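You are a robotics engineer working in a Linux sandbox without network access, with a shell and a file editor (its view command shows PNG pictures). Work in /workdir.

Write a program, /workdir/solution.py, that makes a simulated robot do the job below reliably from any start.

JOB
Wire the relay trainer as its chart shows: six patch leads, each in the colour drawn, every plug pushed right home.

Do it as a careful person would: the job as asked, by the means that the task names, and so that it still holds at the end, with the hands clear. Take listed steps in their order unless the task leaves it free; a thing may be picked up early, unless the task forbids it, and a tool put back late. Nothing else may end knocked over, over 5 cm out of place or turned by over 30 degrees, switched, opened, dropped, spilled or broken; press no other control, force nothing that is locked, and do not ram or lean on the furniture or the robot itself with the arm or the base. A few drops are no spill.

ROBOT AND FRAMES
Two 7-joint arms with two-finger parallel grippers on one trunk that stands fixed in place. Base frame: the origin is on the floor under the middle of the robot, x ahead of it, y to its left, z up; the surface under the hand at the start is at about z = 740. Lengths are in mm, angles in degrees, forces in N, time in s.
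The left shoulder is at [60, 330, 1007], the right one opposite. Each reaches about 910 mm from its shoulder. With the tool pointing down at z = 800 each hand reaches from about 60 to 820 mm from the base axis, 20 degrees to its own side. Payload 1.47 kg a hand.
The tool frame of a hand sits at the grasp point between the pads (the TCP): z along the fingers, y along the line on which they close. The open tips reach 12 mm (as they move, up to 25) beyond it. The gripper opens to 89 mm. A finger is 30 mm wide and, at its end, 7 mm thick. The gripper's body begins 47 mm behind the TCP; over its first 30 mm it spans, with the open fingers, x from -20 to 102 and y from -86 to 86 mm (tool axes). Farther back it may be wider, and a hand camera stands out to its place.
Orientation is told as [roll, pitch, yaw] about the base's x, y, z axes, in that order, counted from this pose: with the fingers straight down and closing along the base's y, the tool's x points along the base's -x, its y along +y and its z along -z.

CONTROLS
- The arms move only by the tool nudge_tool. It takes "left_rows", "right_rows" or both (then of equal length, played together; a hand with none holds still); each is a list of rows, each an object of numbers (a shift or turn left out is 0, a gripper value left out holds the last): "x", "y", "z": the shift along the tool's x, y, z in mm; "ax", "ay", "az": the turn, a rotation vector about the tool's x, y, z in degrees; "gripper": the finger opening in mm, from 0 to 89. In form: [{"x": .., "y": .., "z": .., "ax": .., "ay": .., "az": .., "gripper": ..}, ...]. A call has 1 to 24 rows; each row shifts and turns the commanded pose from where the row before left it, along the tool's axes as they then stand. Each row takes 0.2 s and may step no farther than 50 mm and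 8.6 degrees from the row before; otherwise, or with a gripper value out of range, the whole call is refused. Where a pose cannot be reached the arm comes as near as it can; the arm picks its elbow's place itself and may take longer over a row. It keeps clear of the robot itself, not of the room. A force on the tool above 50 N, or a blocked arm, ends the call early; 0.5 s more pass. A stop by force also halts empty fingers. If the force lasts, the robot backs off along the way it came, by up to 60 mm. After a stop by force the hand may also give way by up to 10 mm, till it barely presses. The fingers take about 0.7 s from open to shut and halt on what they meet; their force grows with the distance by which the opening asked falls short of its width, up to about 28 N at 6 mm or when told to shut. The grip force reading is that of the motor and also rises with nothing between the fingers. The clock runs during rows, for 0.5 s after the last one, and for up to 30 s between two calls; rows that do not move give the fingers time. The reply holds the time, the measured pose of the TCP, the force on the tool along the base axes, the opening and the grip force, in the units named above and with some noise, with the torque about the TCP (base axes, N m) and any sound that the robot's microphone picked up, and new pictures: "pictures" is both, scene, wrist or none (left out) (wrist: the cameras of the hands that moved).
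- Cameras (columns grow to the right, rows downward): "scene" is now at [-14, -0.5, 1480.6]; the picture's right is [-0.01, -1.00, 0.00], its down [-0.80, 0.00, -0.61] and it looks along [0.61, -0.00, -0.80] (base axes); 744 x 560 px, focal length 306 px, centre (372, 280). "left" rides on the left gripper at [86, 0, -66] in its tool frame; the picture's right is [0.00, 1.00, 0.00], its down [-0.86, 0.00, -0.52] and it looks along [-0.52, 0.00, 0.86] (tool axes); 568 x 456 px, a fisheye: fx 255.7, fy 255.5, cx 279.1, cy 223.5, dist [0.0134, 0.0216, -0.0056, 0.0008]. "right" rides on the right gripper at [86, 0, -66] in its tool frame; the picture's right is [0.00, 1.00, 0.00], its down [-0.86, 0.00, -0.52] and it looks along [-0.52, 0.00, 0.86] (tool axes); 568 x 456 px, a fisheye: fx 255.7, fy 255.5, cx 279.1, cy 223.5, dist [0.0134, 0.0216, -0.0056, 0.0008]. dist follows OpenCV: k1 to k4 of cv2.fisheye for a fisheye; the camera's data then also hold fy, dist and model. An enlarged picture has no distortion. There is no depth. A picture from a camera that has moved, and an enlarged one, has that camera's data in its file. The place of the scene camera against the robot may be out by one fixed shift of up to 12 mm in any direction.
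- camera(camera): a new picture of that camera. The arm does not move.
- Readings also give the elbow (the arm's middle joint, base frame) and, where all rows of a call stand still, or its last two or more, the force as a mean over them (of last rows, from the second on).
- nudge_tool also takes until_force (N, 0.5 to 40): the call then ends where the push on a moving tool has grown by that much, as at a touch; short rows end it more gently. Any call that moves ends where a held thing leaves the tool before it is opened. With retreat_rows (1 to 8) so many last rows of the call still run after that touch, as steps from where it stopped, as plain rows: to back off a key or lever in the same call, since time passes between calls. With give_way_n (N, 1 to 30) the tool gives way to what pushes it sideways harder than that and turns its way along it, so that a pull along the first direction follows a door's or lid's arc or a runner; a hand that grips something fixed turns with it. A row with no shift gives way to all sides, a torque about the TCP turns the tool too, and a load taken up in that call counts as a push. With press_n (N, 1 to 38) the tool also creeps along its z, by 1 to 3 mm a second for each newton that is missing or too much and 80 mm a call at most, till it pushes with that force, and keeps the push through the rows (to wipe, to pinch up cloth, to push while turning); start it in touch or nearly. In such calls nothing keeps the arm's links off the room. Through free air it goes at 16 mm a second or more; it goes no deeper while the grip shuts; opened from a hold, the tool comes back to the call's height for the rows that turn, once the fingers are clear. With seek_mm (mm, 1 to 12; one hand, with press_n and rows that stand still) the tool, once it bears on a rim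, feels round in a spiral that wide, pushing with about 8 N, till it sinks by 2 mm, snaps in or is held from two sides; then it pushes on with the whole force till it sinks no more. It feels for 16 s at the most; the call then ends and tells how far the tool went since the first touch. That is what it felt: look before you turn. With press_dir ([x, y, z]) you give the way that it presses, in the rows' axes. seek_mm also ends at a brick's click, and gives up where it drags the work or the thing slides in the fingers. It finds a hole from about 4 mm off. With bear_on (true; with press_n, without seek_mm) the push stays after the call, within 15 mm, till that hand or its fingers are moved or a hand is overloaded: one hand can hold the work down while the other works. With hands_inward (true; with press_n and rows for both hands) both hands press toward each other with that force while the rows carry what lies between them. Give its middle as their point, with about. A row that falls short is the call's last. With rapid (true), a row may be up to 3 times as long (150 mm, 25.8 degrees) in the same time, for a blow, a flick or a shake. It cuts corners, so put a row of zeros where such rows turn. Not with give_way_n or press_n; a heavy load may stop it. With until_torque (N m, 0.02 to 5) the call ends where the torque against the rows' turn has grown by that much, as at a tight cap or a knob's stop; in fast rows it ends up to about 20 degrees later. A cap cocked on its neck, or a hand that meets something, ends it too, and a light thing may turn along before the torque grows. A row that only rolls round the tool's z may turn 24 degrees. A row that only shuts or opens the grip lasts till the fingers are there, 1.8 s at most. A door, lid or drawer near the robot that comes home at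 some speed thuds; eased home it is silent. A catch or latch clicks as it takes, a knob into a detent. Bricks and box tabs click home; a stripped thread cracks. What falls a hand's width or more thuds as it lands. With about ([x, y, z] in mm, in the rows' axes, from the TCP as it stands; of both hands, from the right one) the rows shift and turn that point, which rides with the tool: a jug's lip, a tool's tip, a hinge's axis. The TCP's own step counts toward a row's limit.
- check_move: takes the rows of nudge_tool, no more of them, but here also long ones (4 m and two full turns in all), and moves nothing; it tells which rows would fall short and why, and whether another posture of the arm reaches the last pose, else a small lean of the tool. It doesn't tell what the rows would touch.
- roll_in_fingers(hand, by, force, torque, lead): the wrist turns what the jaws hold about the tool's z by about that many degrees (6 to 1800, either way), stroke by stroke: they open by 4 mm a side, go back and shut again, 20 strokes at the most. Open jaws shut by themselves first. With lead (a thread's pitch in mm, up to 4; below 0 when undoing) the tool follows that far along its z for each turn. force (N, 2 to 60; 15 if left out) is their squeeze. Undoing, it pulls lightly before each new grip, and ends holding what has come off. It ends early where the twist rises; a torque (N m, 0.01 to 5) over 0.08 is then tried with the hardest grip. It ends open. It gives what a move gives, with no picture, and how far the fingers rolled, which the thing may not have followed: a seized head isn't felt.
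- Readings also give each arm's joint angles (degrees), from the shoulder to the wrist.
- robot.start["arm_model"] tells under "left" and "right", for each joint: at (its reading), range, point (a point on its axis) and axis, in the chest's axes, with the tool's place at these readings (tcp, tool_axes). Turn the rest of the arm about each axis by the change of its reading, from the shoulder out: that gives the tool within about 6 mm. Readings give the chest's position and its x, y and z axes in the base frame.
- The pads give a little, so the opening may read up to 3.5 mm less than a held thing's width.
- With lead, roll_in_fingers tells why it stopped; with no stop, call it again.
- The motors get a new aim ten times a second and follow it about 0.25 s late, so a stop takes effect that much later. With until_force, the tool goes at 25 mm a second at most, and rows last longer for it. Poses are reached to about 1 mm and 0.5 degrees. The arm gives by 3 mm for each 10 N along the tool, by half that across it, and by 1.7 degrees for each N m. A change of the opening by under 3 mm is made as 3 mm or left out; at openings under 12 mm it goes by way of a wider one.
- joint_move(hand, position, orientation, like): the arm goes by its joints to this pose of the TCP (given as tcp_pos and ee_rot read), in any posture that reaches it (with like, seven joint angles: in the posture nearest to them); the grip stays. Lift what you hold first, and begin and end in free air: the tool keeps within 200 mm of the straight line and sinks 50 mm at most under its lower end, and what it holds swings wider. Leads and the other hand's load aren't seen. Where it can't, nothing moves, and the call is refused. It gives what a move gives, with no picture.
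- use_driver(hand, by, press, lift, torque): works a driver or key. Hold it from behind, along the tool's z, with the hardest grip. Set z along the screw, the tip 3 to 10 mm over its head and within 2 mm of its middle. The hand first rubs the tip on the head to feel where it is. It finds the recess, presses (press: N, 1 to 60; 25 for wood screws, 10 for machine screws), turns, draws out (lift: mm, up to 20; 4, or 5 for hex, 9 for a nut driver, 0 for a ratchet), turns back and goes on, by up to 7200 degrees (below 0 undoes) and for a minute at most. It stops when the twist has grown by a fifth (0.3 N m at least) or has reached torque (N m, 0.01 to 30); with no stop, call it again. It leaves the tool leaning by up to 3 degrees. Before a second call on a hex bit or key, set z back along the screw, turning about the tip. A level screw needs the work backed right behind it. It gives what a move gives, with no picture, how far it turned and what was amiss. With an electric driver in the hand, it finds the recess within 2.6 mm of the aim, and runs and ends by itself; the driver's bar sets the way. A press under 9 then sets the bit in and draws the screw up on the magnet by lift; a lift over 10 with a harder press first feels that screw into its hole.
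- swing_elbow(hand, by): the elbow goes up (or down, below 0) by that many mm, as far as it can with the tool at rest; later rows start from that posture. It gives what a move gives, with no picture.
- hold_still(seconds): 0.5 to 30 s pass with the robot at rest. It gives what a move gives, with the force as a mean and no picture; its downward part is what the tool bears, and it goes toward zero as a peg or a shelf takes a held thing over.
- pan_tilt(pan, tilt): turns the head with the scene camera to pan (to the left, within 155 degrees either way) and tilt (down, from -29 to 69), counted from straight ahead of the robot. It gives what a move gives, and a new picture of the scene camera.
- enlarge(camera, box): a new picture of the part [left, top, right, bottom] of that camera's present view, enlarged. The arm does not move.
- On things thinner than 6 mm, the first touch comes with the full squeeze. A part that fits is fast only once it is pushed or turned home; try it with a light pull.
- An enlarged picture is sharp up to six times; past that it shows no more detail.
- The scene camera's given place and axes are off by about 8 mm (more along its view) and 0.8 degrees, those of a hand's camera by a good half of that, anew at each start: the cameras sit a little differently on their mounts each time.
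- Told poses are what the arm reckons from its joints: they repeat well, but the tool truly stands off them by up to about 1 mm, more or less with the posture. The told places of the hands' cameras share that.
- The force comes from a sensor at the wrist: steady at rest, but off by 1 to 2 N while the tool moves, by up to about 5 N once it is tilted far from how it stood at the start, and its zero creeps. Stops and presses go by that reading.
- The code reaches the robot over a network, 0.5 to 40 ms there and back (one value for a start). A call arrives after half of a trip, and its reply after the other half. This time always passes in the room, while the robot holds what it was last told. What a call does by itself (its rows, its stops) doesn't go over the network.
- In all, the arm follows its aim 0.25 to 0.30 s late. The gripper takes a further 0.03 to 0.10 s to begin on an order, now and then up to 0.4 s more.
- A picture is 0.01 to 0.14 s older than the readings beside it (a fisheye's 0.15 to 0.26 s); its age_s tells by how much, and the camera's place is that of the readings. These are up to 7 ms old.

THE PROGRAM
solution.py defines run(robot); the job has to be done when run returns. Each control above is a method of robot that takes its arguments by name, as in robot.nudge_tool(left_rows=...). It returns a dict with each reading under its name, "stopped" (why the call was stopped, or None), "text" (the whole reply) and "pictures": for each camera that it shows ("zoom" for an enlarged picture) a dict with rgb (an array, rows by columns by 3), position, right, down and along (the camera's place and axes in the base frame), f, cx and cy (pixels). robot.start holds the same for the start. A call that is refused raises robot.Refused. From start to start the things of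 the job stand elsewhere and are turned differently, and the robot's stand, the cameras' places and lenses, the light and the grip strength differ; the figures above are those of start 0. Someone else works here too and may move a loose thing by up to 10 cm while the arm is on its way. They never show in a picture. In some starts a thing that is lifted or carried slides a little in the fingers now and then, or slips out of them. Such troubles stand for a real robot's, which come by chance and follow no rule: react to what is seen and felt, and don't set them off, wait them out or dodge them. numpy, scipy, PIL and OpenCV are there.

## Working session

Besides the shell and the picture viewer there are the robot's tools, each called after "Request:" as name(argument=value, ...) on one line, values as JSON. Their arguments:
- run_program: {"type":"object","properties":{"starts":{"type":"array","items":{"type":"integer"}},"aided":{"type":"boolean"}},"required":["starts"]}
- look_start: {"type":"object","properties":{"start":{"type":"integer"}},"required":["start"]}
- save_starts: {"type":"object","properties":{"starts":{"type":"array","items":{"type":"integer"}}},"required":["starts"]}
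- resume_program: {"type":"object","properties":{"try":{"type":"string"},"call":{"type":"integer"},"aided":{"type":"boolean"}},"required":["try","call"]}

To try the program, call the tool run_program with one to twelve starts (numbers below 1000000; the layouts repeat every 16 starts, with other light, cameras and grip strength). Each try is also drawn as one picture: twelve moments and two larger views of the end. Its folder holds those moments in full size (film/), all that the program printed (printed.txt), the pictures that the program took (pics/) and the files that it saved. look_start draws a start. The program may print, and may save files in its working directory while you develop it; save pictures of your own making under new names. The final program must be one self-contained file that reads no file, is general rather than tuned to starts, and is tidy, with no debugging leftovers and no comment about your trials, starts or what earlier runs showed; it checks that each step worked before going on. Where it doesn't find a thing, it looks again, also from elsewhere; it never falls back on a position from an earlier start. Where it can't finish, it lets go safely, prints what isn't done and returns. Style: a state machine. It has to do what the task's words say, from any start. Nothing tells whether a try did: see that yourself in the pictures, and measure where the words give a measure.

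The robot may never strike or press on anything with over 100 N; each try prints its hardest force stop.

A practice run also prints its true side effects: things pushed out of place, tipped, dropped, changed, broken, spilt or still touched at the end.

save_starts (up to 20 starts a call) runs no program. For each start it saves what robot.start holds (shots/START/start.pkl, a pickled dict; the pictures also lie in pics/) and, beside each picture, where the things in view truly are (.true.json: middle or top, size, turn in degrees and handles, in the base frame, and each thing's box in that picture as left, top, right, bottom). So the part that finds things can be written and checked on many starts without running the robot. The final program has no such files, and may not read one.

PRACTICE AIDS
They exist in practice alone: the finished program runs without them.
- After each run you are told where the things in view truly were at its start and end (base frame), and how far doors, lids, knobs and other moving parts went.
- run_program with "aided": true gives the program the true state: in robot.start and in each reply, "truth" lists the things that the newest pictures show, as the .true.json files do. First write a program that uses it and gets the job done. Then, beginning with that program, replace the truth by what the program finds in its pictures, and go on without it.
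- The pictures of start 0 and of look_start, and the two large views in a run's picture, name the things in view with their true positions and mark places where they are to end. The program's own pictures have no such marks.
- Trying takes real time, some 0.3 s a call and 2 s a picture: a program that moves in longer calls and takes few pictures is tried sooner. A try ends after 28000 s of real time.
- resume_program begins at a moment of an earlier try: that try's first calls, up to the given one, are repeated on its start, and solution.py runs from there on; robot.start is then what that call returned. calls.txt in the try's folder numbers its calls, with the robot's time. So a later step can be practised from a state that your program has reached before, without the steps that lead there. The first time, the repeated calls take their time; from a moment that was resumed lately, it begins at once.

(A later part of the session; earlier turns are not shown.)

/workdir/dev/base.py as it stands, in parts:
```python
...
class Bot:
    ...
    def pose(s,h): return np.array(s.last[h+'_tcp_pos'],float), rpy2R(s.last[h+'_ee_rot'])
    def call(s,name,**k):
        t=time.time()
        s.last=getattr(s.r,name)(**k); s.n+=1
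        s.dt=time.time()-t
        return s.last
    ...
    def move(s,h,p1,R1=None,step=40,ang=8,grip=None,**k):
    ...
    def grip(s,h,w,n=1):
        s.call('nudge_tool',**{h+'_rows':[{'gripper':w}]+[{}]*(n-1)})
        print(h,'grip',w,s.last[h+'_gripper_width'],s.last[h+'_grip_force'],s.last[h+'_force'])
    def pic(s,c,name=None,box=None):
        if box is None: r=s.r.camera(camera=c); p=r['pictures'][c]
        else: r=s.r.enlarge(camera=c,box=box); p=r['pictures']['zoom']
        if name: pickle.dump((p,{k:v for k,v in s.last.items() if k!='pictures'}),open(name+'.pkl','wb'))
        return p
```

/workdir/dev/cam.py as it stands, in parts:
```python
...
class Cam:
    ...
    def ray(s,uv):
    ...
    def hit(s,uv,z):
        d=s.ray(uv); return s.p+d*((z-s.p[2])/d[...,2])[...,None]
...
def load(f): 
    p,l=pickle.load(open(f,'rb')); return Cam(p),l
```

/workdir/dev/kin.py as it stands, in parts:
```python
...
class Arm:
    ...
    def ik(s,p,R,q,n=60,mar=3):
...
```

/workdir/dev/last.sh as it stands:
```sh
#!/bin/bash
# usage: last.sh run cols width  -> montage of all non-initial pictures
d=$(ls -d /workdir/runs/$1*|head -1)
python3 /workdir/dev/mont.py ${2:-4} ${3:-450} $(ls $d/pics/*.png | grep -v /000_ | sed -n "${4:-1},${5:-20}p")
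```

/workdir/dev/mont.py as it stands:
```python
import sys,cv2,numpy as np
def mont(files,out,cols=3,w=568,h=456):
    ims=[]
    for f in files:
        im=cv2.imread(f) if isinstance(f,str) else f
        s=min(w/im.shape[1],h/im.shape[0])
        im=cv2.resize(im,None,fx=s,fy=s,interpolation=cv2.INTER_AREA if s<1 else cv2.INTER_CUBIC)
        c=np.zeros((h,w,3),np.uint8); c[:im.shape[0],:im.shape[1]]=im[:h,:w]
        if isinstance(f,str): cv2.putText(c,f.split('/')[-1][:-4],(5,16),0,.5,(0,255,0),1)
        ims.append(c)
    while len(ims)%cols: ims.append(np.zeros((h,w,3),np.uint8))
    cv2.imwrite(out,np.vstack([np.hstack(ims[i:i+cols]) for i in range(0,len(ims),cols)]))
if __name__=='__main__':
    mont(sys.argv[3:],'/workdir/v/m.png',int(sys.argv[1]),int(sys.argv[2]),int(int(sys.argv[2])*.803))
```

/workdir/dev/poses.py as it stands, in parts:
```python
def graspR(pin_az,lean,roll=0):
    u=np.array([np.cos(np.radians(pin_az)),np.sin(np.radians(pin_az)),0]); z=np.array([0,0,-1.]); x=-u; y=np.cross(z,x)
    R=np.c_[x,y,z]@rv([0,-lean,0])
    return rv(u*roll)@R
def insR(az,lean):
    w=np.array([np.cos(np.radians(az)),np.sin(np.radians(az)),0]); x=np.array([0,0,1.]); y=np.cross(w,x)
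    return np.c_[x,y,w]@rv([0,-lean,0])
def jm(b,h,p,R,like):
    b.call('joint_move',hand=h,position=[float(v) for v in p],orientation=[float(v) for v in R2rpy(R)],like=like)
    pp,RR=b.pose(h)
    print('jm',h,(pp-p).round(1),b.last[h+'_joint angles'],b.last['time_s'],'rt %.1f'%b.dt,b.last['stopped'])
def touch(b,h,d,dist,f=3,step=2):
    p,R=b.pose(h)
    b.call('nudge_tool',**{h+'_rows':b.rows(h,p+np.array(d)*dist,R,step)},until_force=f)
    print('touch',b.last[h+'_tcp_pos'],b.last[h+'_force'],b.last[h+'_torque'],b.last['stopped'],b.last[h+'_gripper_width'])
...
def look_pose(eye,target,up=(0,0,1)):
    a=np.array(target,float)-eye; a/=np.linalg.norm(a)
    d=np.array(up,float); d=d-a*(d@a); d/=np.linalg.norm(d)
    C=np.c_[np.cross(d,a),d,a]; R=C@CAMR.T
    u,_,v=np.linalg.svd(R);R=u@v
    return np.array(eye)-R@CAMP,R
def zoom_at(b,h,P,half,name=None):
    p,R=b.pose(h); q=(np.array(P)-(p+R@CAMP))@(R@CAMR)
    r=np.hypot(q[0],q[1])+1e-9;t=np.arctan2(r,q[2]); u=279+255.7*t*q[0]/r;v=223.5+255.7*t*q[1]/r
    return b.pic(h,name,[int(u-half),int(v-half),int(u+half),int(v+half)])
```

View /workdir/v/m.png

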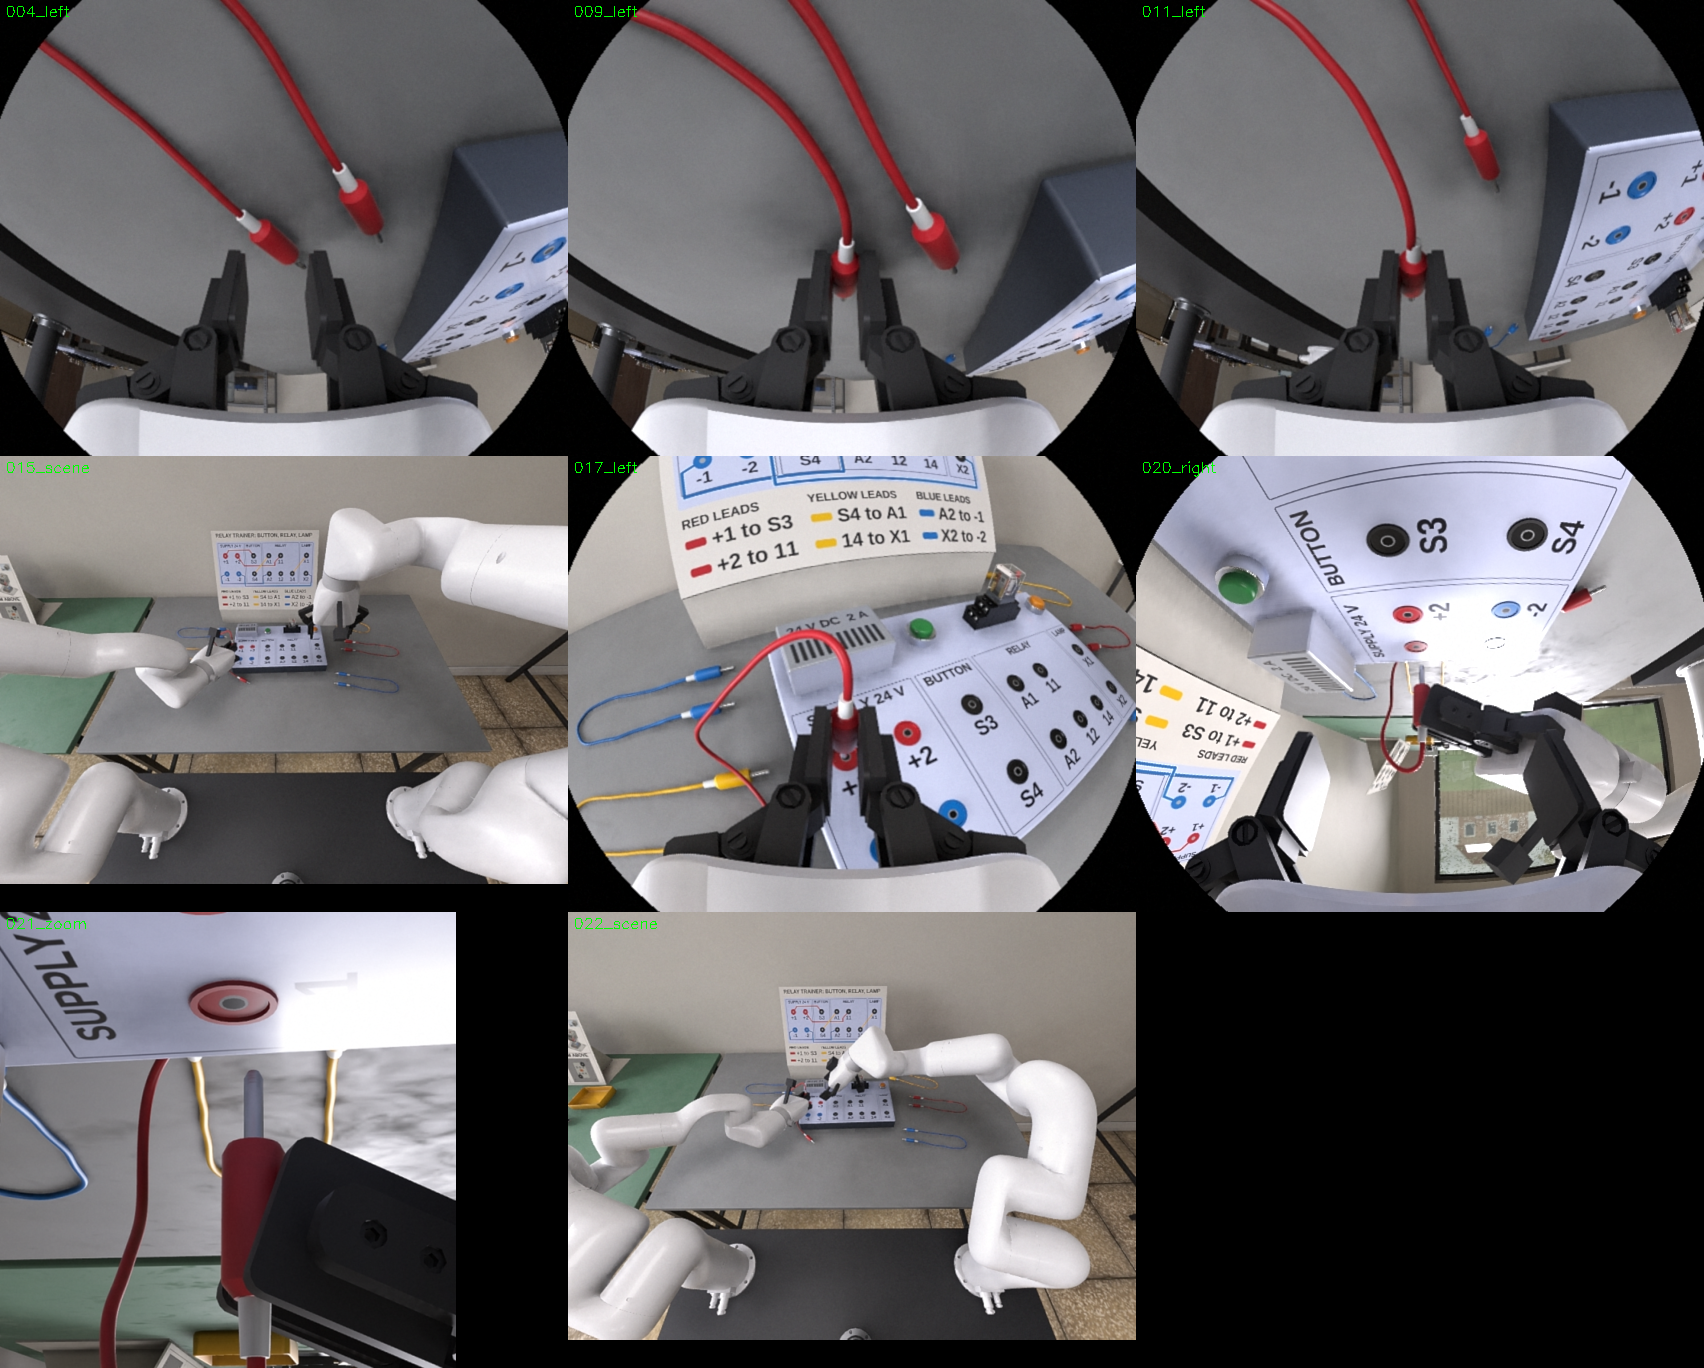

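```bash
cd /workdir; cat runs/004_start0/calls.txt | tr '\n' ';'; cat > dev/t3.py <<'EOF'
from cam import *
np.set_printoptions(precision=1,suppress=True)
d='/workdir/runs/004_start0/'
z,l=load(d+'f.pkl'); s=568/456
def at_y(uv,y):
    r=z.ray((np.array(uv)-[0,912])*s); return z.p+r*((y-z.p[1])/r[1])
S=z.hit((np.array((233,1003))-[0,912])*s,791);print(S)
for uv in [(253,1070),(253,1141),(253,1298),(253,1357),(305,1139),(245,1272),(189,1003),(278,1003)]: print(uv,at_y(uv,S[1]))
EOF
cd dev; python3 t3.py; cd ..; cat > dev/e4.py <<'EOF'
def run(robot):
    b=Bot(robot)
    np.set_printoptions(precision=1,suppress=True)
    h='left'
    p,R=b.pose(h)
    S=np.array([619,178,792.])
    b.move(h,p+[2,0,-6],R)
    zoom_at(b,'right',S+[0,0,20],50,'f')
    for i in range(14):
        p,R=b.pose(h)
        d=R.T@[0,0,-2]
        b.call('nudge_tool',left_rows=[dict(x=d[0],y=d[1],z=d[2]),{},{}])
        print(b.last['left_tcp_pos'],b.last['left_force'],b.last['left_torque'],b.last['left_gripper_width'],b.last['stopped'],[(k,v) for k,v in b.last.items() if 'sound' in k or 'heard' in k])
        if i%3==2: zoom_at(b,'right',S+[0,0,20],50)
        if b.last['left_force'][2]>30: break
    zoom_at(b,'right',S+[0,0,20],50)
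    print(b.last['text'])
EOF
cat dev/base.py dev/poses.py dev/e4.py > solution.py
```

```text
1 4.8 s joint_move;2 6.3 s nudge_tool;3 6.3 s camera;4 9.2 s nudge_tool;5 10.0 s nudge_tool;6 11.5 s nudge_tool;7 11.6 s camera;8 12.5 s nudge_tool;9 12.5 s camera;10 18.1 s nudge_tool;11 19.0 s nudge_tool;12 19.0 s camera;13 20.6 s nudge_tool;14 20.6 s camera;15 26.9 s joint_move;16 26.9 s camera;17 26.9 s enlarge;18 26.9 s camera;[616.3 163.6 791. ]
(253, 1070) [612.2 163.6 806.2]
(253, 1141) [612.3 163.6 821.3]
(253, 1298) [612.5 163.6 852. ]
(253, 1357) [612.6 163.6 862.7]
(305, 1139) [602.1 163.6 821.2]
(245, 1272) [614.  163.6 847.2]
(189, 1003) [625.5 163.6 790.6]
(278, 1003) [606.9 163.6 791.4]
```

Request:
resume_program(try="004_start0", call=15)

```text
start 0: the program ran to its end; ended at 44 s after 21 calls; force stops 0; side effects: patch red0 a is still touched; picture: runs/005_start0/film.png
truly, at the start (base frame, mm): red patch lead middle [422.0, 284.0, 743.0]; red plug middle [436.0, 162.0, 746.0], turned 57.0 degrees; red plug middle [482.0, 176.0, 746.0], turned 52.0 degrees; red patch lead middle [643.0, -383.0, 743.0]; red plug middle [640.0, -260.0, 746.0], turned 134.0 degrees; red plug middle [688.0, -268.0, 746.0], turned 12.0 degrees; yellow patch lead middle [629.0, 383.0, 743.0]; yellow plug middle [599.0, 263.0, 746.0], turned 140.0 degrees; yellow plug middle [647.0, 261.0, 746.0], turned 96.0 degrees; yellow patch lead middle [791.0, -301.0, 743.0]; yellow plug middle [811.0, -180.0, 746.0], turned 144.0 degrees; yellow plug middle [856.0, -197.0, 746.0], turned 7.0 degrees; blue patch lead middle [754.0, 401.0, 743.0]; blue plug middle [722.0, 282.0, 746.0], turned 25.0 degrees; blue plug middle [770.0, 279.0, 746.0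], turned 111.0 degrees; blue patch lead middle [471.0, -330.0, 743.0]
truly, at the end (base frame, mm): red patch lead middle [614.0, 228.0, 794.0]; red plug middle [622.0, 179.0, 828.0], turned 170.0 degrees; red plug middle [478.0, 168.0, 747.0], turned -48.0 degrees; red patch lead middle [643.0, -383.0, 743.0]; red plug middle [640.0, -260.0, 746.0], turned 134.0 degrees; red plug middle [688.0, -268.0, 746.0], turned 12.0 degrees; yellow patch lead middle [629.0, 383.0, 743.0]; yellow plug middle [599.0, 263.0, 746.0], turned 140.0 degrees; yellow plug middle [647.0, 261.0, 747.0], turned 17.0 degrees; yellow patch lead middle [791.0, -301.0, 743.0]; yellow plug middle [811.0, -180.0, 746.0], turned 144.0 degrees; yellow plug middle [856.0, -197.0, 746.0], turned 7.0 degrees; blue patch lead middle [754.0, 401.0, 743.0]; blue plug middle [722.0, 282.0, 746.0], turned 25.0 degrees; blue plug middle [770.0, 279.0, 746.0], turned 111.0 degrees; blue patch lead middle [471.0, -330.0, 743.0]
left move [600.4 186.  836.1] err [ 0.5 -0.4  0.1] [ 0.  -0.   0.1] F [0.8, 1.3, 1.6] w 12.9 None t 27.6 rt 1.1 q [107.9, -81.8, -106.3, 136.2, -175.0, 41.6, 93.4]
[600.6, 186.2, 834.3] [0.9, 1.3, 1.6] [0.01, 0.29, -0.22] 12.9 None []
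[600.6, 186.3, 832.1] [1.0, 1.1, 1.6] [0.02, 0.28, -0.19] 12.9 None []
[600.7, 186.1, 830.0] [0.8, 1.2, 1.4] [0.01, 0.26, -0.21] 12.9 None []
[600.3, 186.3, 827.7] [1.1, 1.2, 1.8] [0.02, 0.32, -0.21] 12.9 None []
[600.4, 185.9, 827.2] [0.6, 1.9, 4.3] [0.01, 0.26, -0.22] 12.9 None []
[600.1, 186.0, 827.1] [0.5, 1.9, 7.4] [-0.01, 0.19, -0.22] 12.9 None []
[600.0, 186.0, 827.0] [0.3, 2.6, 10.3] [0.0, 0.15, -0.22] 12.9 None []
[600.3, 185.8, 826.8] [-0.6, 3.1, 13.0] [-0.02, 0.09, -0.24] 12.9 None []
[600.1, 185.8, 826.7] [0.1, 3.1, 15.4] [-0.03, 0.01, -0.23] 12.9 None []
[600.0, 185.6, 826.5] [0.0, 3.6, 18.0] [-0.02, -0.06, -0.19] 12.9 None []
[600.2, 185.5, 826.3] [-0.2, 3.1, 20.1] [-0.04, -0.11, -0.18] 12.9 None []
[600.2, 185.7, 826.2] [1.4, 2.2, 21.1] [-0.1, -0.18, -0.23] 12.9 None []
[600.0, 185.6, 826.1] [1.1, 3.0, 23.7] [-0.08, -0.24, -0.19] 12.9 None []
[599.7, 186.8, 838.3] [0.8, 1.2, 1.4] [0.01, 0.25, -0.21] 12.9 stopped in row 3 (left hand): the arm was blocked (forearm on something outside); the commanded pose is now the measured one []
time_s: 44.3
left_tcp_pos: [599.7, 186.8, 838.3]
left_ee_rot: [-2.5, 72.3, 157.6]
left_force: [0.8, 1.2, 1.4]
left_mean force: [1.2, 1.34, 19.01]
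left_torque: [0.01, 0.25, -0.21]
left_gripper_width: 12.9
left_grip_force: 27.8
left_joint angles: [98.1, -112.3, -107.0, 137.2, -174.6, 43.7, 60.8]
left_elbow: [147.1, 586.1, 882.0]
right_tcp_pos: [610.7, 97.9, 883.4]
right_ee_rot: [-0.3, -39.2, 84.7]
right_force: [0.0, 0.2, -0.4]
right_mean force: [-0.09, 0.19, -0.7]
right_torque: [0.01, 0.0, 0.01]
right_gripper_width: 88.9
right_grip_force: 0.1
right_joint angles: [-13.3, 55.2, 59.0, 92.6, -20.9, 30.4, 133.0]
right_elbow: [319.0, -345.0, 1152.0]
left joints allow a turn about the tool's z of: [240.0, -110.0]
the left forearm leant on something, up to 27 N
chest position: [0.0, -0.1, 1006.8]
chest axes: [[1.0, 0.0, 0.0], [0.0, 1.0, 0.0], [0.0, 0.0, 1.0]]
head pan, tilt: [-0.3, 52.7]
stops so far: 1
stopped in row 3 (left hand): the arm was blocked (forearm on something outside); the commanded pose is now the measured one
```

```bash
cd /workdir; cat > dev/e5.py <<'EOF'
def run(robot):
    b=Bot(robot)
    np.set_printoptions(precision=1,suppress=True)
    h='left'; lean=20
    log=[]
    def go(p,R,n=4,tag=''):
        rows=b.rows(h,np.array(p,float),R,30,6)
        for i in range(0,len(rows),n):
            b.call('nudge_tool',left_rows=rows[i:i+n])
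            log.append((rows[i:i+n],{k:v for k,v in b.last.items() if k!='pictures'}))
        print(tag,b.last['left_joint angles'],b.last['left_elbow'],(b.pose(h)[0]-p).round(1),b.last['time_s'])
    def still(n=12):
        for i in range(2):
            b.call('nudge_tool',left_rows=[{'x':.1},{'x':-.1}]*(n//2))
            log.append(([{}]*n,{k:v for k,v in b.last.items() if k!='pictures'}))
            print('   still',b.last['left_joint angles'],b.last['left_elbow'])
    go([450,250,900],graspR(90,0),tag='a')
    go([450,250,900],graspR(180,0),tag='b')
    go([450,250,900],graspR(-90,0),tag='c')
    go([440,170,800],graspR(-75,20),tag='grasp'); still()
    go([520,170,880],graspR(150,0),tag='yaw'); 
    go([560,170,900],insR(-20,60),tag='p1')
    go([598,180,880],insR(-20,40),tag='p2')
    go([598,180,860],insR(-20,20),tag='ins'); still()
    go([598,180,860],insR(0,20),tag='ins0'); still()
    go([598,60,860],insR(0,20),tag='ins0 y60'); still()
    go([598,60,860],insR(-25,20),tag='ins-25 y60'); still()
    go([660,-60,860],insR(-25,20),tag='ins-25 y-60'); still()
    go([560,170,900],insR(-20,60),tag='p1')
    go([520,170,880],graspR(160,0),tag='yaw'); 
    go([640,260,800],graspR(-90,20),tag='grasp'); still()
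    go([780,260,800],graspR(-90,20,8),tag='grasp'); still()
    go([640,260,850],graspR(-90,20),tag='grasp'); still()
    pickle.dump(log,open('log.pkl','wb'))
EOF
cat dev/base.py dev/poses.py dev/e5.py > solution.py
```

```text
(no output)
```

Request:
run_program(starts=[2])

```text
start 2: the program ran to its end; ended at 108 s after 62 calls; force stops 0; side effects: none; picture: runs/006_start2/film.png
truly, at the start (base frame, mm): red patch lead middle [455.0, 220.0, 743.0]; red plug middle [450.0, 97.0, 746.0], turned 48.0 degrees; red plug middle [498.0, 105.0, 746.0], turned 44.0 degrees; red patch lead middle [635.0, -444.0, 743.0]; red plug middle [630.0, -321.0, 746.0], turned 139.0 degrees; red plug middle [678.0, -328.0, 746.0], turned 10.0 degrees; yellow patch lead middle [654.0, 303.0, 744.0]; yellow plug middle [612.0, 185.0, 746.0], turned 172.0 degrees; yellow plug middle [661.0, 181.0, 746.0], turned -4.0 degrees; yellow patch lead middle [708.0, -462.0, 743.0]; yellow plug middle [718.0, -339.0, 746.0], turned 143.0 degrees; yellow plug middle [764.0, -352.0, 746.0], turned 12.0 degrees; blue patch lead middle [723.0, 322.0, 744.0]; blue plug middle [707.0, 200.0, 746.0], turned 177.0 degrees; blue plug middle [756.0, 203.0, 746.0], turned 5.0 degrees; blue patch lead middle [502.0, -475.0, 743.0]
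truly, at the end (base frame, mm): red patch lead middle [455.0, 220.0, 743.0]; red plug middle [450.0, 97.0, 746.0], turned 48.0 degrees; red plug middle [498.0, 105.0, 746.0], turned 44.0 degrees; red patch lead middle [635.0, -444.0, 743.0]; red plug middle [630.0, -321.0, 746.0], turned 139.0 degrees; red plug middle [678.0, -328.0, 746.0], turned 10.0 degrees; yellow patch lead middle [654.0, 303.0, 744.0]; yellow plug middle [612.0, 185.0, 746.0], turned 172.0 degrees; yellow plug middle [661.0, 181.0, 746.0], turned -4.0 degrees; yellow patch lead middle [708.0, -462.0, 743.0]; yellow plug middle [718.0, -339.0, 746.0], turned 143.0 degrees; yellow plug middle [764.0, -352.0, 746.0], turned 12.0 degrees; blue patch lead middle [723.0, 322.0, 744.0]; blue plug middle [707.0, 200.0, 746.0], turned 177.0 degrees; blue plug middle [756.0, 203.0, 746.0], turned 5.0 degrees; blue patch lead middle [502.0, -475.0, 743.0]
0, 120.5, -1.8, 50.2, -9.4] [155.9, 302.9, 1287.0] [ 0.5 -0.8  0.7] 31.8
p1 [10.3, 2.3, 7.8, 139.8, 6.0, 7.9, -7.4] [121.1, 311.9, 1298.0] [-0.3  0.3 -0.9] 34.0
p2 [-32.1, 23.8, 53.8, 142.7, 23.3, -30.7, -35.7] [207.1, 372.2, 1263.0] [0.1 1.  0. ] 35.6
ins [-31.6, 49.9, 49.0, 143.0, -0.2, -65.9, -37.8] [290.2, 425.1, 1169.9] [ 0.5 -1.3  0.7] 36.9
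   still [-31.6, 50.0, 48.9, 143.0, -0.4, -66.1, -37.8] [291.1, 425.8, 1168.9]
   still [-31.6, 50.0, 48.9, 143.0, -0.4, -66.1, -37.8] [291.1, 425.8, 1168.9]
ins0 [-16.6, 54.2, 50.2, 134.7, 26.6, -81.9, -38.1] [318.0, 364.9, 1151.1] [ 0.4  0.6 -0.5] 44.1
   still [-16.5, 54.2, 50.2, 134.7, 26.6, -82.0, -38.1] [318.0, 364.9, 1151.1]
   still [-16.5, 54.2, 50.2, 134.7, 26.6, -82.0, -38.1] [318.0, 364.9, 1151.1]
ins0 y60 [2.8, 61.8, 51.9, 115.9, 38.3, -85.0, -44.7] [331.0, 275.0, 1117.0] [-0.6 -0.3 -0.3] 52.2
   still [2.8, 61.8, 51.9, 115.8, 38.3, -84.9, -44.7] [331.0, 275.0, 1117.0]
   still [2.8, 61.8, 51.9, 115.8, 38.3, -84.9, -44.7] [331.0, 275.0, 1117.0]
ins-25 y60 [-14.8, 54.5, 51.1, 132.8, 10.6, -66.3, -42.7] [320.1, 356.1, 1150.0] [-0.5 -0.3  0.1] 60.3
   still [-14.8, 54.5, 51.2, 132.8, 10.5, -66.4, -42.7] [320.1, 356.1, 1150.0]
   still [-14.8, 54.5, 51.2, 132.8, 10.5, -66.3, -42.7] [320.1, 356.1, 1150.0]
ins-25 y-60 [6.1, 62.6, 47.8, 103.2, 22.5, -57.0, -50.5] [331.0, 262.0, 1110.9] [-1.1 -0.2  0.7] 68.4
   still [6.1, 62.6, 47.7, 103.0, 22.5, -56.9, -50.5] [331.0, 261.9, 1110.1]
   still [6.1, 62.6, 47.7, 103.0, 22.5, -56.9, -50.5] [331.0, 261.9, 1110.1]
p1 [-30.8, 29.0, 66.8, 111.7, 123.8, -35.9, -132.8] [222.0, 371.0, 1253.0] [-0.9  0.  -0.3] 78.0
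yaw [-15.1, 52.9, 64.5, 82.1, 131.6, -75.0, -147.4] [310.9, 349.0, 1166.0] [0.7 0.6 0.2] 80.2
grasp [-7.1, 81.8, 60.5, 22.1, 138.6, -84.9, -90.6] [357.0, 321.2, 1023.0] [-13.7  -9.1   7.7] 86.8
   still [-11.3, 78.7, 59.7, 32.2, 139.8, -80.8, -87.7] [355.9, 343.0, 1039.0]
   still [-11.3, 78.7, 59.7, 32.2, 139.8, -80.8, -87.7] [355.9, 343.0, 1039.0]
grasp [-9.0, 80.9, 62.3, 26.4, 137.0, -83.0, -89.0] [357.0, 329.9, 1029.0] [-150.4  -10.     7. ] 94.4
   still [-8.8, 81.1, 62.5, 25.8, 136.7, -83.2, -89.2] [357.1, 329.0, 1028.9]
   still [-8.8, 81.1, 62.5, 25.8, 136.7, -83.2, -89.2] [357.1, 329.0, 1028.9]
grasp [-13.0, 86.4, 95.6, 31.6, 105.2, -90.1, -78.1] [355.9, 344.9, 1030.1] [ -9.1  -6.6 -28.9] 101.8
   still [-12.6, 85.6, 92.6, 30.6, 108.0, -89.4, -78.9] [355.9, 342.0, 1032.0]
   still [-12.1, 85.5, 92.4, 29.6, 108.2, -89.5, -79.4] [356.0, 340.2, 1032.1]
```

```bash
cd /workdir; cat runs/006*/printed.txt
```

```text
a [24.2, -9.0, -12.5, 138.3, -2.3, 50.1, -76.8] [69.0, 337.9, 1304.1] [-0.3  0.3 -0.6] 5.2
b [16.7, -8.4, -5.1, 137.7, -0.9, 50.8, 12.2] [70.1, 331.9, 1304.0] [0.6 0.  0.1] 10.5
c [9.4, -8.6, 2.2, 138.0, 0.1, 50.5, 101.6] [67.9, 326.9, 1305.0] [0.3 0.1 0.1] 15.9
grasp [15.0, 3.7, 5.0, 147.3, 44.2, 23.5, 84.8] [127.0, 306.8, 1295.9] [-0.7 -0.3 -0.2] 17.9
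   still [15.0, 3.6, 5.0, 147.4, 44.1, 23.5, 84.8] [127.0, 306.8, 1295.9]
   still [15.0, 3.6, 5.0, 147.4, 44.1, 23.5, 84.8] [127.0, 306.8, 1295.9]
yaw [11.6, 9.4, 8.0, 120.5, -1.8, 50.2, -9.4] [155.9, 302.9, 1287.0] [ 0.5 -0.8  0.7] 31.8
p1 [10.3, 2.3, 7.8, 139.8, 6.0, 7.9, -7.4] [121.1, 311.9, 1298.0] [-0.3  0.3 -0.9] 34.0
p2 [-32.1, 23.8, 53.8, 142.7, 23.3, -30.7, -35.7] [207.1, 372.2, 1263.0] [0.1 1.  0. ] 35.6
ins [-31.6, 49.9, 49.0, 143.0, -0.2, -65.9, -37.8] [290.2, 425.1, 1169.9] [ 0.5 -1.3  0.7] 36.9
   still [-31.6, 50.0, 48.9, 143.0, -0.4, -66.1, -37.8] [291.1, 425.8, 1168.9]
   still [-31.6, 50.0, 48.9, 143.0, -0.4, -66.1, -37.8] [291.1, 425.8, 1168.9]
ins0 [-16.6, 54.2, 50.2, 134.7, 26.6, -81.9, -38.1] [318.0, 364.9, 1151.1] [ 0.4  0.6 -0.5] 44.1
   still [-16.5, 54.2, 50.2, 134.7, 26.6, -82.0, -38.1] [318.0, 364.9, 1151.1]
   still [-16.5, 54.2, 50.2, 134.7, 26.6, -82.0, -38.1] [318.0, 364.9, 1151.1]
ins0 y60 [2.8, 61.8, 51.9, 115.9, 38.3, -85.0, -44.7] [331.0, 275.0, 1117.0] [-0.6 -0.3 -0.3] 52.2
   still [2.8, 61.8, 51.9, 115.8, 38.3, -84.9, -44.7] [331.0, 275.0, 1117.0]
   still [2.8, 61.8, 51.9, 115.8, 38.3, -84.9, -44.7] [331.0, 275.0, 1117.0]
ins-25 y60 [-14.8, 54.5, 51.1, 132.8, 10.6, -66.3, -42.7] [320.1, 356.1, 1150.0] [-0.5 -0.3  0.1] 60.3
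   still [-14.8, 54.5, 51.2, 132.8, 10.5, -66.4, -42.7] [320.1, 356.1, 1150.0]
   still [-14.8, 54.5, 51.2, 132.8, 10.5, -66.3, -42.7] [320.1, 356.1, 1150.0]
ins-25 y-60 [6.1, 62.6, 47.8, 103.2, 22.5, -57.0, -50.5] [331.0, 262.0, 1110.9] [-1.1 -0.2  0.7] 68.4
   still [6.1, 62.6, 47.7, 103.0, 22.5, -56.9, -50.5] [331.0, 261.9, 1110.1]
   still [6.1, 62.6, 47.7, 103.0, 22.5, -56.9, -50.5] [331.0, 261.9, 1110.1]
p1 [-30.8, 29.0, 66.8, 111.7, 123.8, -35.9, -132.8] [222.0, 371.0, 1253.0] [-0.9  0.  -0.3] 78.0
yaw [-15.1, 52.9, 64.5, 82.1, 131.6, -75.0, -147.4] [310.9, 349.0, 1166.0] [0.7 0.6 0.2] 80.2
grasp [-7.1, 81.8, 60.5, 22.1, 138.6, -84.9, -90.6] [357.0, 321.2, 1023.0] [-13.7  -9.1   7.7] 86.8
   still [-11.3, 78.7, 59.7, 32.2, 139.8, -80.8, -87.7] [355.9, 343.0, 1039.0]
   still [-11.3, 78.7, 59.7, 32.2, 139.8, -80.8, -87.7] [355.9, 343.0, 1039.0]
grasp [-9.0, 80.9, 62.3, 26.4, 137.0, -83.0, -89.0] [357.0, 329.9, 1029.0] [-150.4  -10.     7. ] 94.4
   still [-8.8, 81.1, 62.5, 25.8, 136.7, -83.2, -89.2] [357.1, 329.0, 1028.9]
   still [-8.8, 81.1, 62.5, 25.8, 136.7, -83.2, -89.2] [357.1, 329.0, 1028.9]
grasp [-13.0, 86.4, 95.6, 31.6, 105.2, -90.1, -78.1] [355.9, 344.9, 1030.1] [ -9.1  -6.6 -28.9] 101.8
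   still [-12.6, 85.6, 92.6, 30.6, 108.0, -89.4, -78.9] [355.9, 342.0, 1032.0]
   still [-12.1, 85.5, 92.4, 29.6, 108.2, -89.5, -79.4] [356.0, 340.2, 1032.1]
```

```bash
cd /workdir; cat > dev/e6.py <<'EOF'
def run(robot):
    b=Bot(robot)
    np.set_printoptions(precision=1,suppress=True)
    h='left'; lean=20
    A=Arm(robot.start,h)
    def jq(p,R,like):
        q,e=A.ik(np.array(p,float),R,like); print('ik',q,e)
        jm(b,h,np.array(p,float),R,[float(v) for v in q])
    az=-73; u=np.array([np.cos(np.radians(az)),np.sin(np.radians(az)),0])
    c=np.array([436,162,740.])
    R=graspR(az,lean)
    corner=c+u*(13.5-31)
    p=corner-R@[15,0,25]
    jq(p+[0,0,80],R,[20,18,9,135,20,40,70])
    b.move(h,p+[0,0,10],R,grip=28)
    touch(b,h,[0,0,-1],20,3,2)
    b.move(h,b.pose(h)[0]+[0,0,.3])
    b.grip(h,0,3)
    b.move(h,b.pose(h)[0]+[0,0,60])
    hp,hR=b.pose(h)
    tip=(c+u*29.5+[0,0,66.5]-hp)@hR
    print('tip',tip)
    S=np.array([624,178,791.])
    jq([520,170,880],graspR(160,0),[12,9,8,120,0,50,-9])
    R=insR(-15,lean)
    jq(S+[-20,0,60]-R@tip,R,[20,30,0,143,0,-66,0])
    b.move(h,S+[0,0,5]-R@tip,R,step=20)
    p,RR=look_pose(np.array([600,-10,880.]),S+[0,0,20])
    jm(b,'right',p,RR,[20,40,0,100,-60,50,100])
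    b.pic('left','d')
    b.pic('left','d2',[230,210,330,310])
    zoom_at(b,'right',S+[0,0,20],50,'f')
    b.pic('scene')
EOF
cat dev/base.py dev/kin.py dev/poses.py dev/e6.py > solution.py
```

```text
(no output)
```

Request:
run_program(starts=[0])

```text
start 0: the program ran to its end; ended at 25 s after 14 calls; force stops 0; side effects: patch red0 a is still touched; picture: runs/007_start0/film.png
truly, at the start (base frame, mm): red patch lead middle [422.0, 284.0, 743.0]; red plug middle [436.0, 162.0, 746.0], turned 57.0 degrees; red plug middle [482.0, 176.0, 746.0], turned 52.0 degrees; red patch lead middle [643.0, -383.0, 743.0]; red plug middle [640.0, -260.0, 746.0], turned 134.0 degrees; red plug middle [688.0, -268.0, 746.0], turned 12.0 degrees; yellow patch lead middle [629.0, 383.0, 743.0]; yellow plug middle [599.0, 263.0, 746.0], turned 140.0 degrees; yellow plug middle [647.0, 261.0, 746.0], turned 96.0 degrees; yellow patch lead middle [791.0, -301.0, 743.0]; yellow plug middle [811.0, -180.0, 746.0], turned 144.0 degrees; yellow plug middle [856.0, -197.0, 746.0], turned 7.0 degrees; blue patch lead middle [754.0, 401.0, 743.0]; blue plug middle [722.0, 282.0, 746.0], turned 25.0 degrees; blue plug middle [770.0, 279.0, 746.0], turned 111.0 degrees; blue patch lead middle [471.0, -330.0, 743.0]
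truly, at the end (base frame, mm): red patch lead middle [627.0, 209.0, 787.0]; red plug middle [623.0, 178.0, 826.0], turned 165.0 degrees; red plug middle [472.0, 189.0, 747.0], turned -71.0 degrees; red patch lead middle [643.0, -383.0, 743.0]; red plug middle [640.0, -260.0, 746.0], turned 134.0 degrees; red plug middle [688.0, -268.0, 746.0], turned 12.0 degrees; yellow patch lead middle [629.0, 383.0, 743.0]; yellow plug middle [599.0, 263.0, 746.0], turned 140.0 degrees; yellow plug middle [647.0, 261.0, 746.0], turned 96.0 degrees; yellow patch lead middle [791.0, -301.0, 743.0]; yellow plug middle [811.0, -180.0, 746.0], turned 144.0 degrees; yellow plug middle [856.0, -197.0, 746.0], turned 7.0 degrees; blue patch lead middle [754.0, 401.0, 743.0]; blue plug middle [722.0, 282.0, 746.0], turned 25.0 degrees; blue plug middle [770.0, 279.0, 746.0], turned 111.0 degrees; blue patch lead middle [471.0, -330.0, 743.0]
ik [ 12.6  -6.5   5.7 149.3  35.4  30.   95.5] 0.24840177948486092
jm left [ 0.3 -0.5 -0.6] [18.7, -6.3, -0.3, 149.3, 34.2, 29.6, 96.3] 5.4 rt 3.0 None
left move [432.5 173.4 778.6] err [-0.5  0.3  0.3] [0.  0.2 0.3] F [0.4, 0.2, 0.3] w 27.7 None t 6.9 rt 0.9 q [20.3, 6.3, 1.1, 148.5, 51.8, 19.7, 80.3]
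touch [432.3, 173.9, 768.8] [0.3, 0.6, 1.0] [-0.01, 0.08, -0.03] stopped in row 7 (left hand): the force on the tool changed by as much as was asked; the commanded pose now lies on the row's line, as far along as the tool got 27.7
left move [432.3 173.9 769.1] err [ 0.   0.  -0.3] [-0.   0.1 -0. ] F [0.5, 0.4, 0.6] w 27.7 None t 9.6 rt 0.4 q [13.4, 8.5, 8.3, 148.1, 53.4, 17.8, 78.4]
left grip 0 12.9 27.9 [0.7, 0.4, 0.7]
left move [432.4 173.9 828.9] err [-0.2  0.7  0.8] [-0.   0.1 -0. ] F [0.5, 0.1, 0.1] w 12.9 None t 12.1 rt 1.8 q [13.3, -3.3, 5.6, 149.7, 38.5, 26.9, 92.8]
tip [-32.2  -0.2  36.3]
ik [ 12.5   9.3   6.8 120.8  -1.4  50.    0.2] 0.0038838039410483043
jm left [0.1 0.2 0.3] [10.0, 9.3, 9.5, 120.9, -2.1, 49.9, 0.6] 14.6 rt 4.7 None
ik [ 17.8  27.4  -1.7 148.4   1.1 -65.8   0.7] 0.019016996675017724
jm left [-0.  -0.2 -0.2] [16.7, 27.5, -0.5, 148.4, 1.1, -65.8, 0.1] 17.6 rt 5.4 None
left move [601.6 183.8 838.7] err [0.1 0.2 0.1] [ 0.1 -0.  -0.1] F [0.4, 1.4, 1.6] w 12.9 None t 18.8 rt 2.4 q [15.8, 40.6, -0.8, 140.2, -0.1, -70.8, 0.4]
jm right [-0.  -0.1  0.3] [-12.6, 54.4, 57.8, 92.6, -20.3, 29.7, 134.3] 25.1 rt 6.9 None
```

```bash
cd /workdir; dev/last.sh 007 4 450; cat runs/007*/calls.txt | tr '\n' ';'
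```

```text
1 5.4 s joint_move;2 6.9 s nudge_tool;3 8.9 s nudge_tool;4 9.6 s nudge_tool;5 11.0 s nudge_tool;6 12.1 s nudge_tool;7 14.6 s joint_move;8 17.6 s joint_move;9 18.8 s nudge_tool;10 25.1 s joint_move;11 25.1 s camera;12 25.1 s enlarge;13 25.1 s enlarge;14 25.1 s camera;
```

View /workdir/v/m.png

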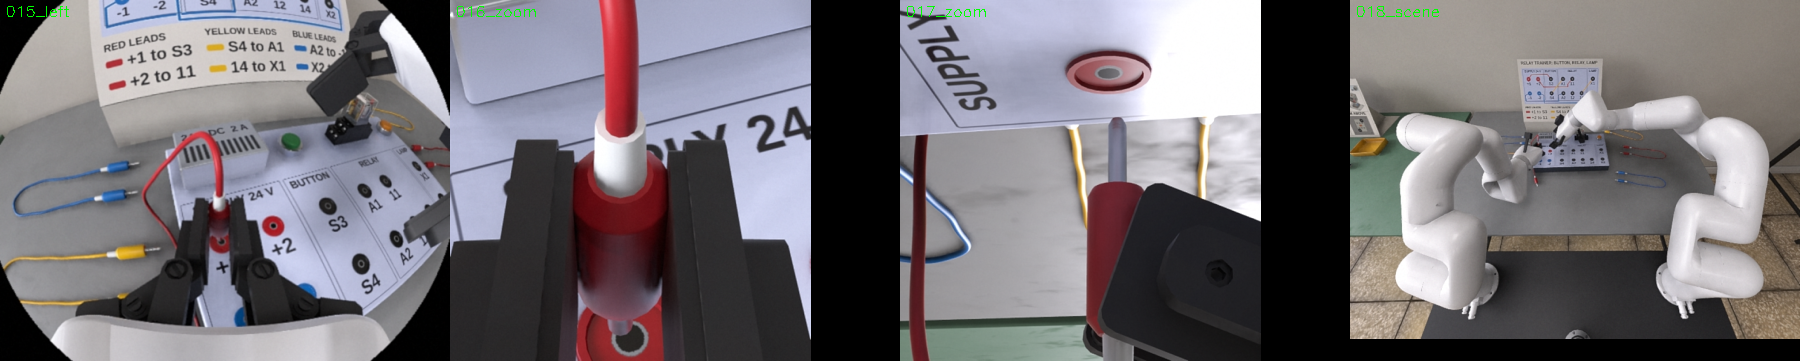

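```bash
cd /workdir; cat > dev/e4.py <<'EOF'
def run(robot):
    b=Bot(robot)
    np.set_printoptions(precision=1,suppress=True)
    h='left'
    p,R=b.pose(h)
    S=np.array([624,178,788.])
    b.move(h,p+[1.9,-1.4,-6],R)
    b.pic('left','d2',[230,210,330,310])
    zoom_at(b,'right',S+[0,0,20],50,'f')
    for i in range(24):
        p,R=b.pose(h)
        d=R.T@[0,0,-2]
        b.call('nudge_tool',left_rows=[dict(x=d[0],y=d[1],z=d[2]),{},{}])
        print(b.last['left_tcp_pos'],b.last['left_ee_rot'],b.last['left_force'],b.last['left_torque'],b.last['left_gripper_width'],b.last['stopped'],[l for l in b.last['text'].split('\n') if not l.startswith(('left_','right_','chest','head','time'))])
        if i%4==3: zoom_at(b,'right',S+[0,0,20],50)
        if b.last['left_force'][2]>38: break
    zoom_at(b,'right',S+[0,0,20],50)
    b.pic('left','d2',[230,210,330,310])
EOF
cat dev/base.py dev/poses.py dev/e4.py > solution.py
```

```text
(no output)
```

Request:
resume_program(try="007_start0", call=10)

```text
start 0: the program ran to its end; ended at 54 s after 35 calls; force stops 0; side effects: trainer is still touched; patch red0 a is still touched; picture: runs/008_start0/film.png
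truly, at the start (base frame, mm): red patch lead middle [422.0, 284.0, 743.0]; red plug middle [436.0, 162.0, 746.0], turned 57.0 degrees; red plug middle [482.0, 176.0, 746.0], turned 52.0 degrees; red patch lead middle [643.0, -383.0, 743.0]; red plug middle [640.0, -260.0, 746.0], turned 134.0 degrees; red plug middle [688.0, -268.0, 746.0], turned 12.0 degrees; yellow patch lead middle [629.0, 383.0, 743.0]; yellow plug middle [599.0, 263.0, 746.0], turned 140.0 degrees; yellow plug middle [647.0, 261.0, 746.0], turned 96.0 degrees; yellow patch lead middle [791.0, -301.0, 743.0]; yellow plug middle [811.0, -180.0, 746.0], turned 144.0 degrees; yellow plug middle [856.0, -197.0, 746.0], turned 7.0 degrees; blue patch lead middle [754.0, 401.0, 743.0]; blue plug middle [722.0, 282.0, 746.0], turned 25.0 degrees; blue plug middle [770.0, 279.0, 746.0], turned 111.0 degrees; blue patch lead middle [471.0, -330.0, 743.0]
truly, at the end (base frame, mm): red patch lead middle [626.0, 214.0, 779.0]; red plug middle [625.0, 176.0, 800.0], turned 167.0 degrees; red plug middle [472.0, 193.0, 747.0], turned -76.0 degrees; red patch lead middle [643.0, -383.0, 743.0]; red plug middle [640.0, -260.0, 746.0], turned 134.0 degrees; red plug middle [688.0, -268.0, 746.0], turned 12.0 degrees; yellow patch lead middle [629.0, 383.0, 743.0]; yellow plug middle [599.0, 263.0, 746.0], turned 140.0 degrees; yellow plug middle [647.0, 261.0, 746.0], turned 96.0 degrees; yellow patch lead middle [791.0, -301.0, 743.0]; yellow plug middle [811.0, -180.0, 746.0], turned 144.0 degrees; yellow plug middle [856.0, -197.0, 746.0], turned 7.0 degrees; blue patch lead middle [754.0, 401.0, 743.0]; blue plug middle [722.0, 282.0, 746.0], turned 25.0 degrees; blue plug middle [770.0, 279.0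, 746.0], turned 111.0 degrees; blue patch lead middle [471.0, -330.0, 743.0]
65.5] [-0.8, 0.5, 7.6] [-0.09, 0.24, -0.27] 12.9 None ["left joints allow a turn about the tool's z of: [280.0, -280.0]"]
[603.1, 182.1, 816.7] [0.4, 70.4, 165.5] [-1.4, 0.6, 9.1] [-0.08, 0.23, -0.26] 12.9 None ["left joints allow a turn about the tool's z of: [280.0, -280.0]"]
[603.3, 181.9, 816.3] [0.4, 70.6, 165.5] [-2.0, 0.6, 11.0] [-0.08, 0.18, -0.23] 12.9 None ["left joints allow a turn about the tool's z of: [280.0, -280.0]"]
[603.6, 181.8, 815.6] [0.3, 71.0, 165.5] [-3.0, 0.8, 14.1] [-0.11, 0.03, -0.23] 12.9 None ["left joints allow a turn about the tool's z of: [280.0, -280.0]"]
[603.6, 181.8, 815.5] [0.3, 71.2, 165.4] [-4.6, 1.3, 16.8] [-0.12, -0.02, -0.23] 12.9 None ["left joints allow a turn about the tool's z of: [280.0, -280.0]"]
[603.6, 181.7, 815.4] [0.2, 71.5, 165.4] [-5.8, 1.6, 19.8] [-0.12, -0.1, -0.23] 12.9 None ["left joints allow a turn about the tool's z of: [280.0, -280.0]"]
[603.5, 181.7, 815.2] [0.2, 71.8, 165.4] [-6.9, 1.9, 22.7] [-0.13, -0.14, -0.24] 12.9 None ["left joints allow a turn about the tool's z of: [280.0, -280.0]"]
[603.4, 181.7, 815.0] [0.2, 72.1, 165.4] [-8.2, 2.3, 25.7] [-0.14, -0.21, -0.23] 12.9 None ["left joints allow a turn about the tool's z of: [280.0, -280.0]"]
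[603.5, 181.8, 814.3] [0.2, 72.4, 165.4] [-9.3, 2.5, 28.1] [-0.16, -0.28, -0.23] 12.9 None ["left joints allow a turn about the tool's z of: [280.0, -280.0]"]
[603.5, 181.5, 813.3] [0.1, 72.5, 165.3] [-9.5, 2.5, 29.2] [-0.16, -0.28, -0.23] 12.9 None ["left joints allow a turn about the tool's z of: [280.0, -280.0]"]
[603.3, 181.9, 808.1] [-0.1, 71.8, 165.1] [-6.1, 2.3, 25.1] [0.01, -0.03, -0.21] 12.9 None ["left joints allow a turn about the tool's z of: [280.0, -280.0]"]
[603.3, 181.8, 808.0] [0.0, 71.9, 165.2] [-10.0, 3.6, 29.5] [-0.04, -0.04, -0.1] 12.9 None ["left joints allow a turn about the tool's z of: [280.0, -280.0]"]
[603.2, 181.8, 807.8] [0.0, 72.5, 165.3] [-9.2, 2.1, 31.2] [0.03, -0.33, -0.07] 12.9 None ["left joints allow a turn about the tool's z of: [280.0, -280.0]"]
[602.9, 181.8, 807.7] [0.0, 73.0, 165.3] [-8.0, 3.1, 32.9] [0.05, -0.29, -0.13] 12.9 None ["left joints allow a turn about the tool's z of: [280.0, -280.0]"]
[602.9, 181.8, 807.6] [0.0, 73.2, 165.2] [-12.2, 3.4, 37.2] [-0.17, -0.39, -0.3] 12.9 None ["left joints allow a turn about the tool's z of: [280.0, -280.0]"]
[603.0, 181.6, 807.6] [0.0, 73.5, 165.3] [-10.8, 3.4, 40.7] [-0.22, -0.3, -0.26] 12.9 None ["left joints allow a turn about the tool's z of: [280.0, -280.0]"]
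```

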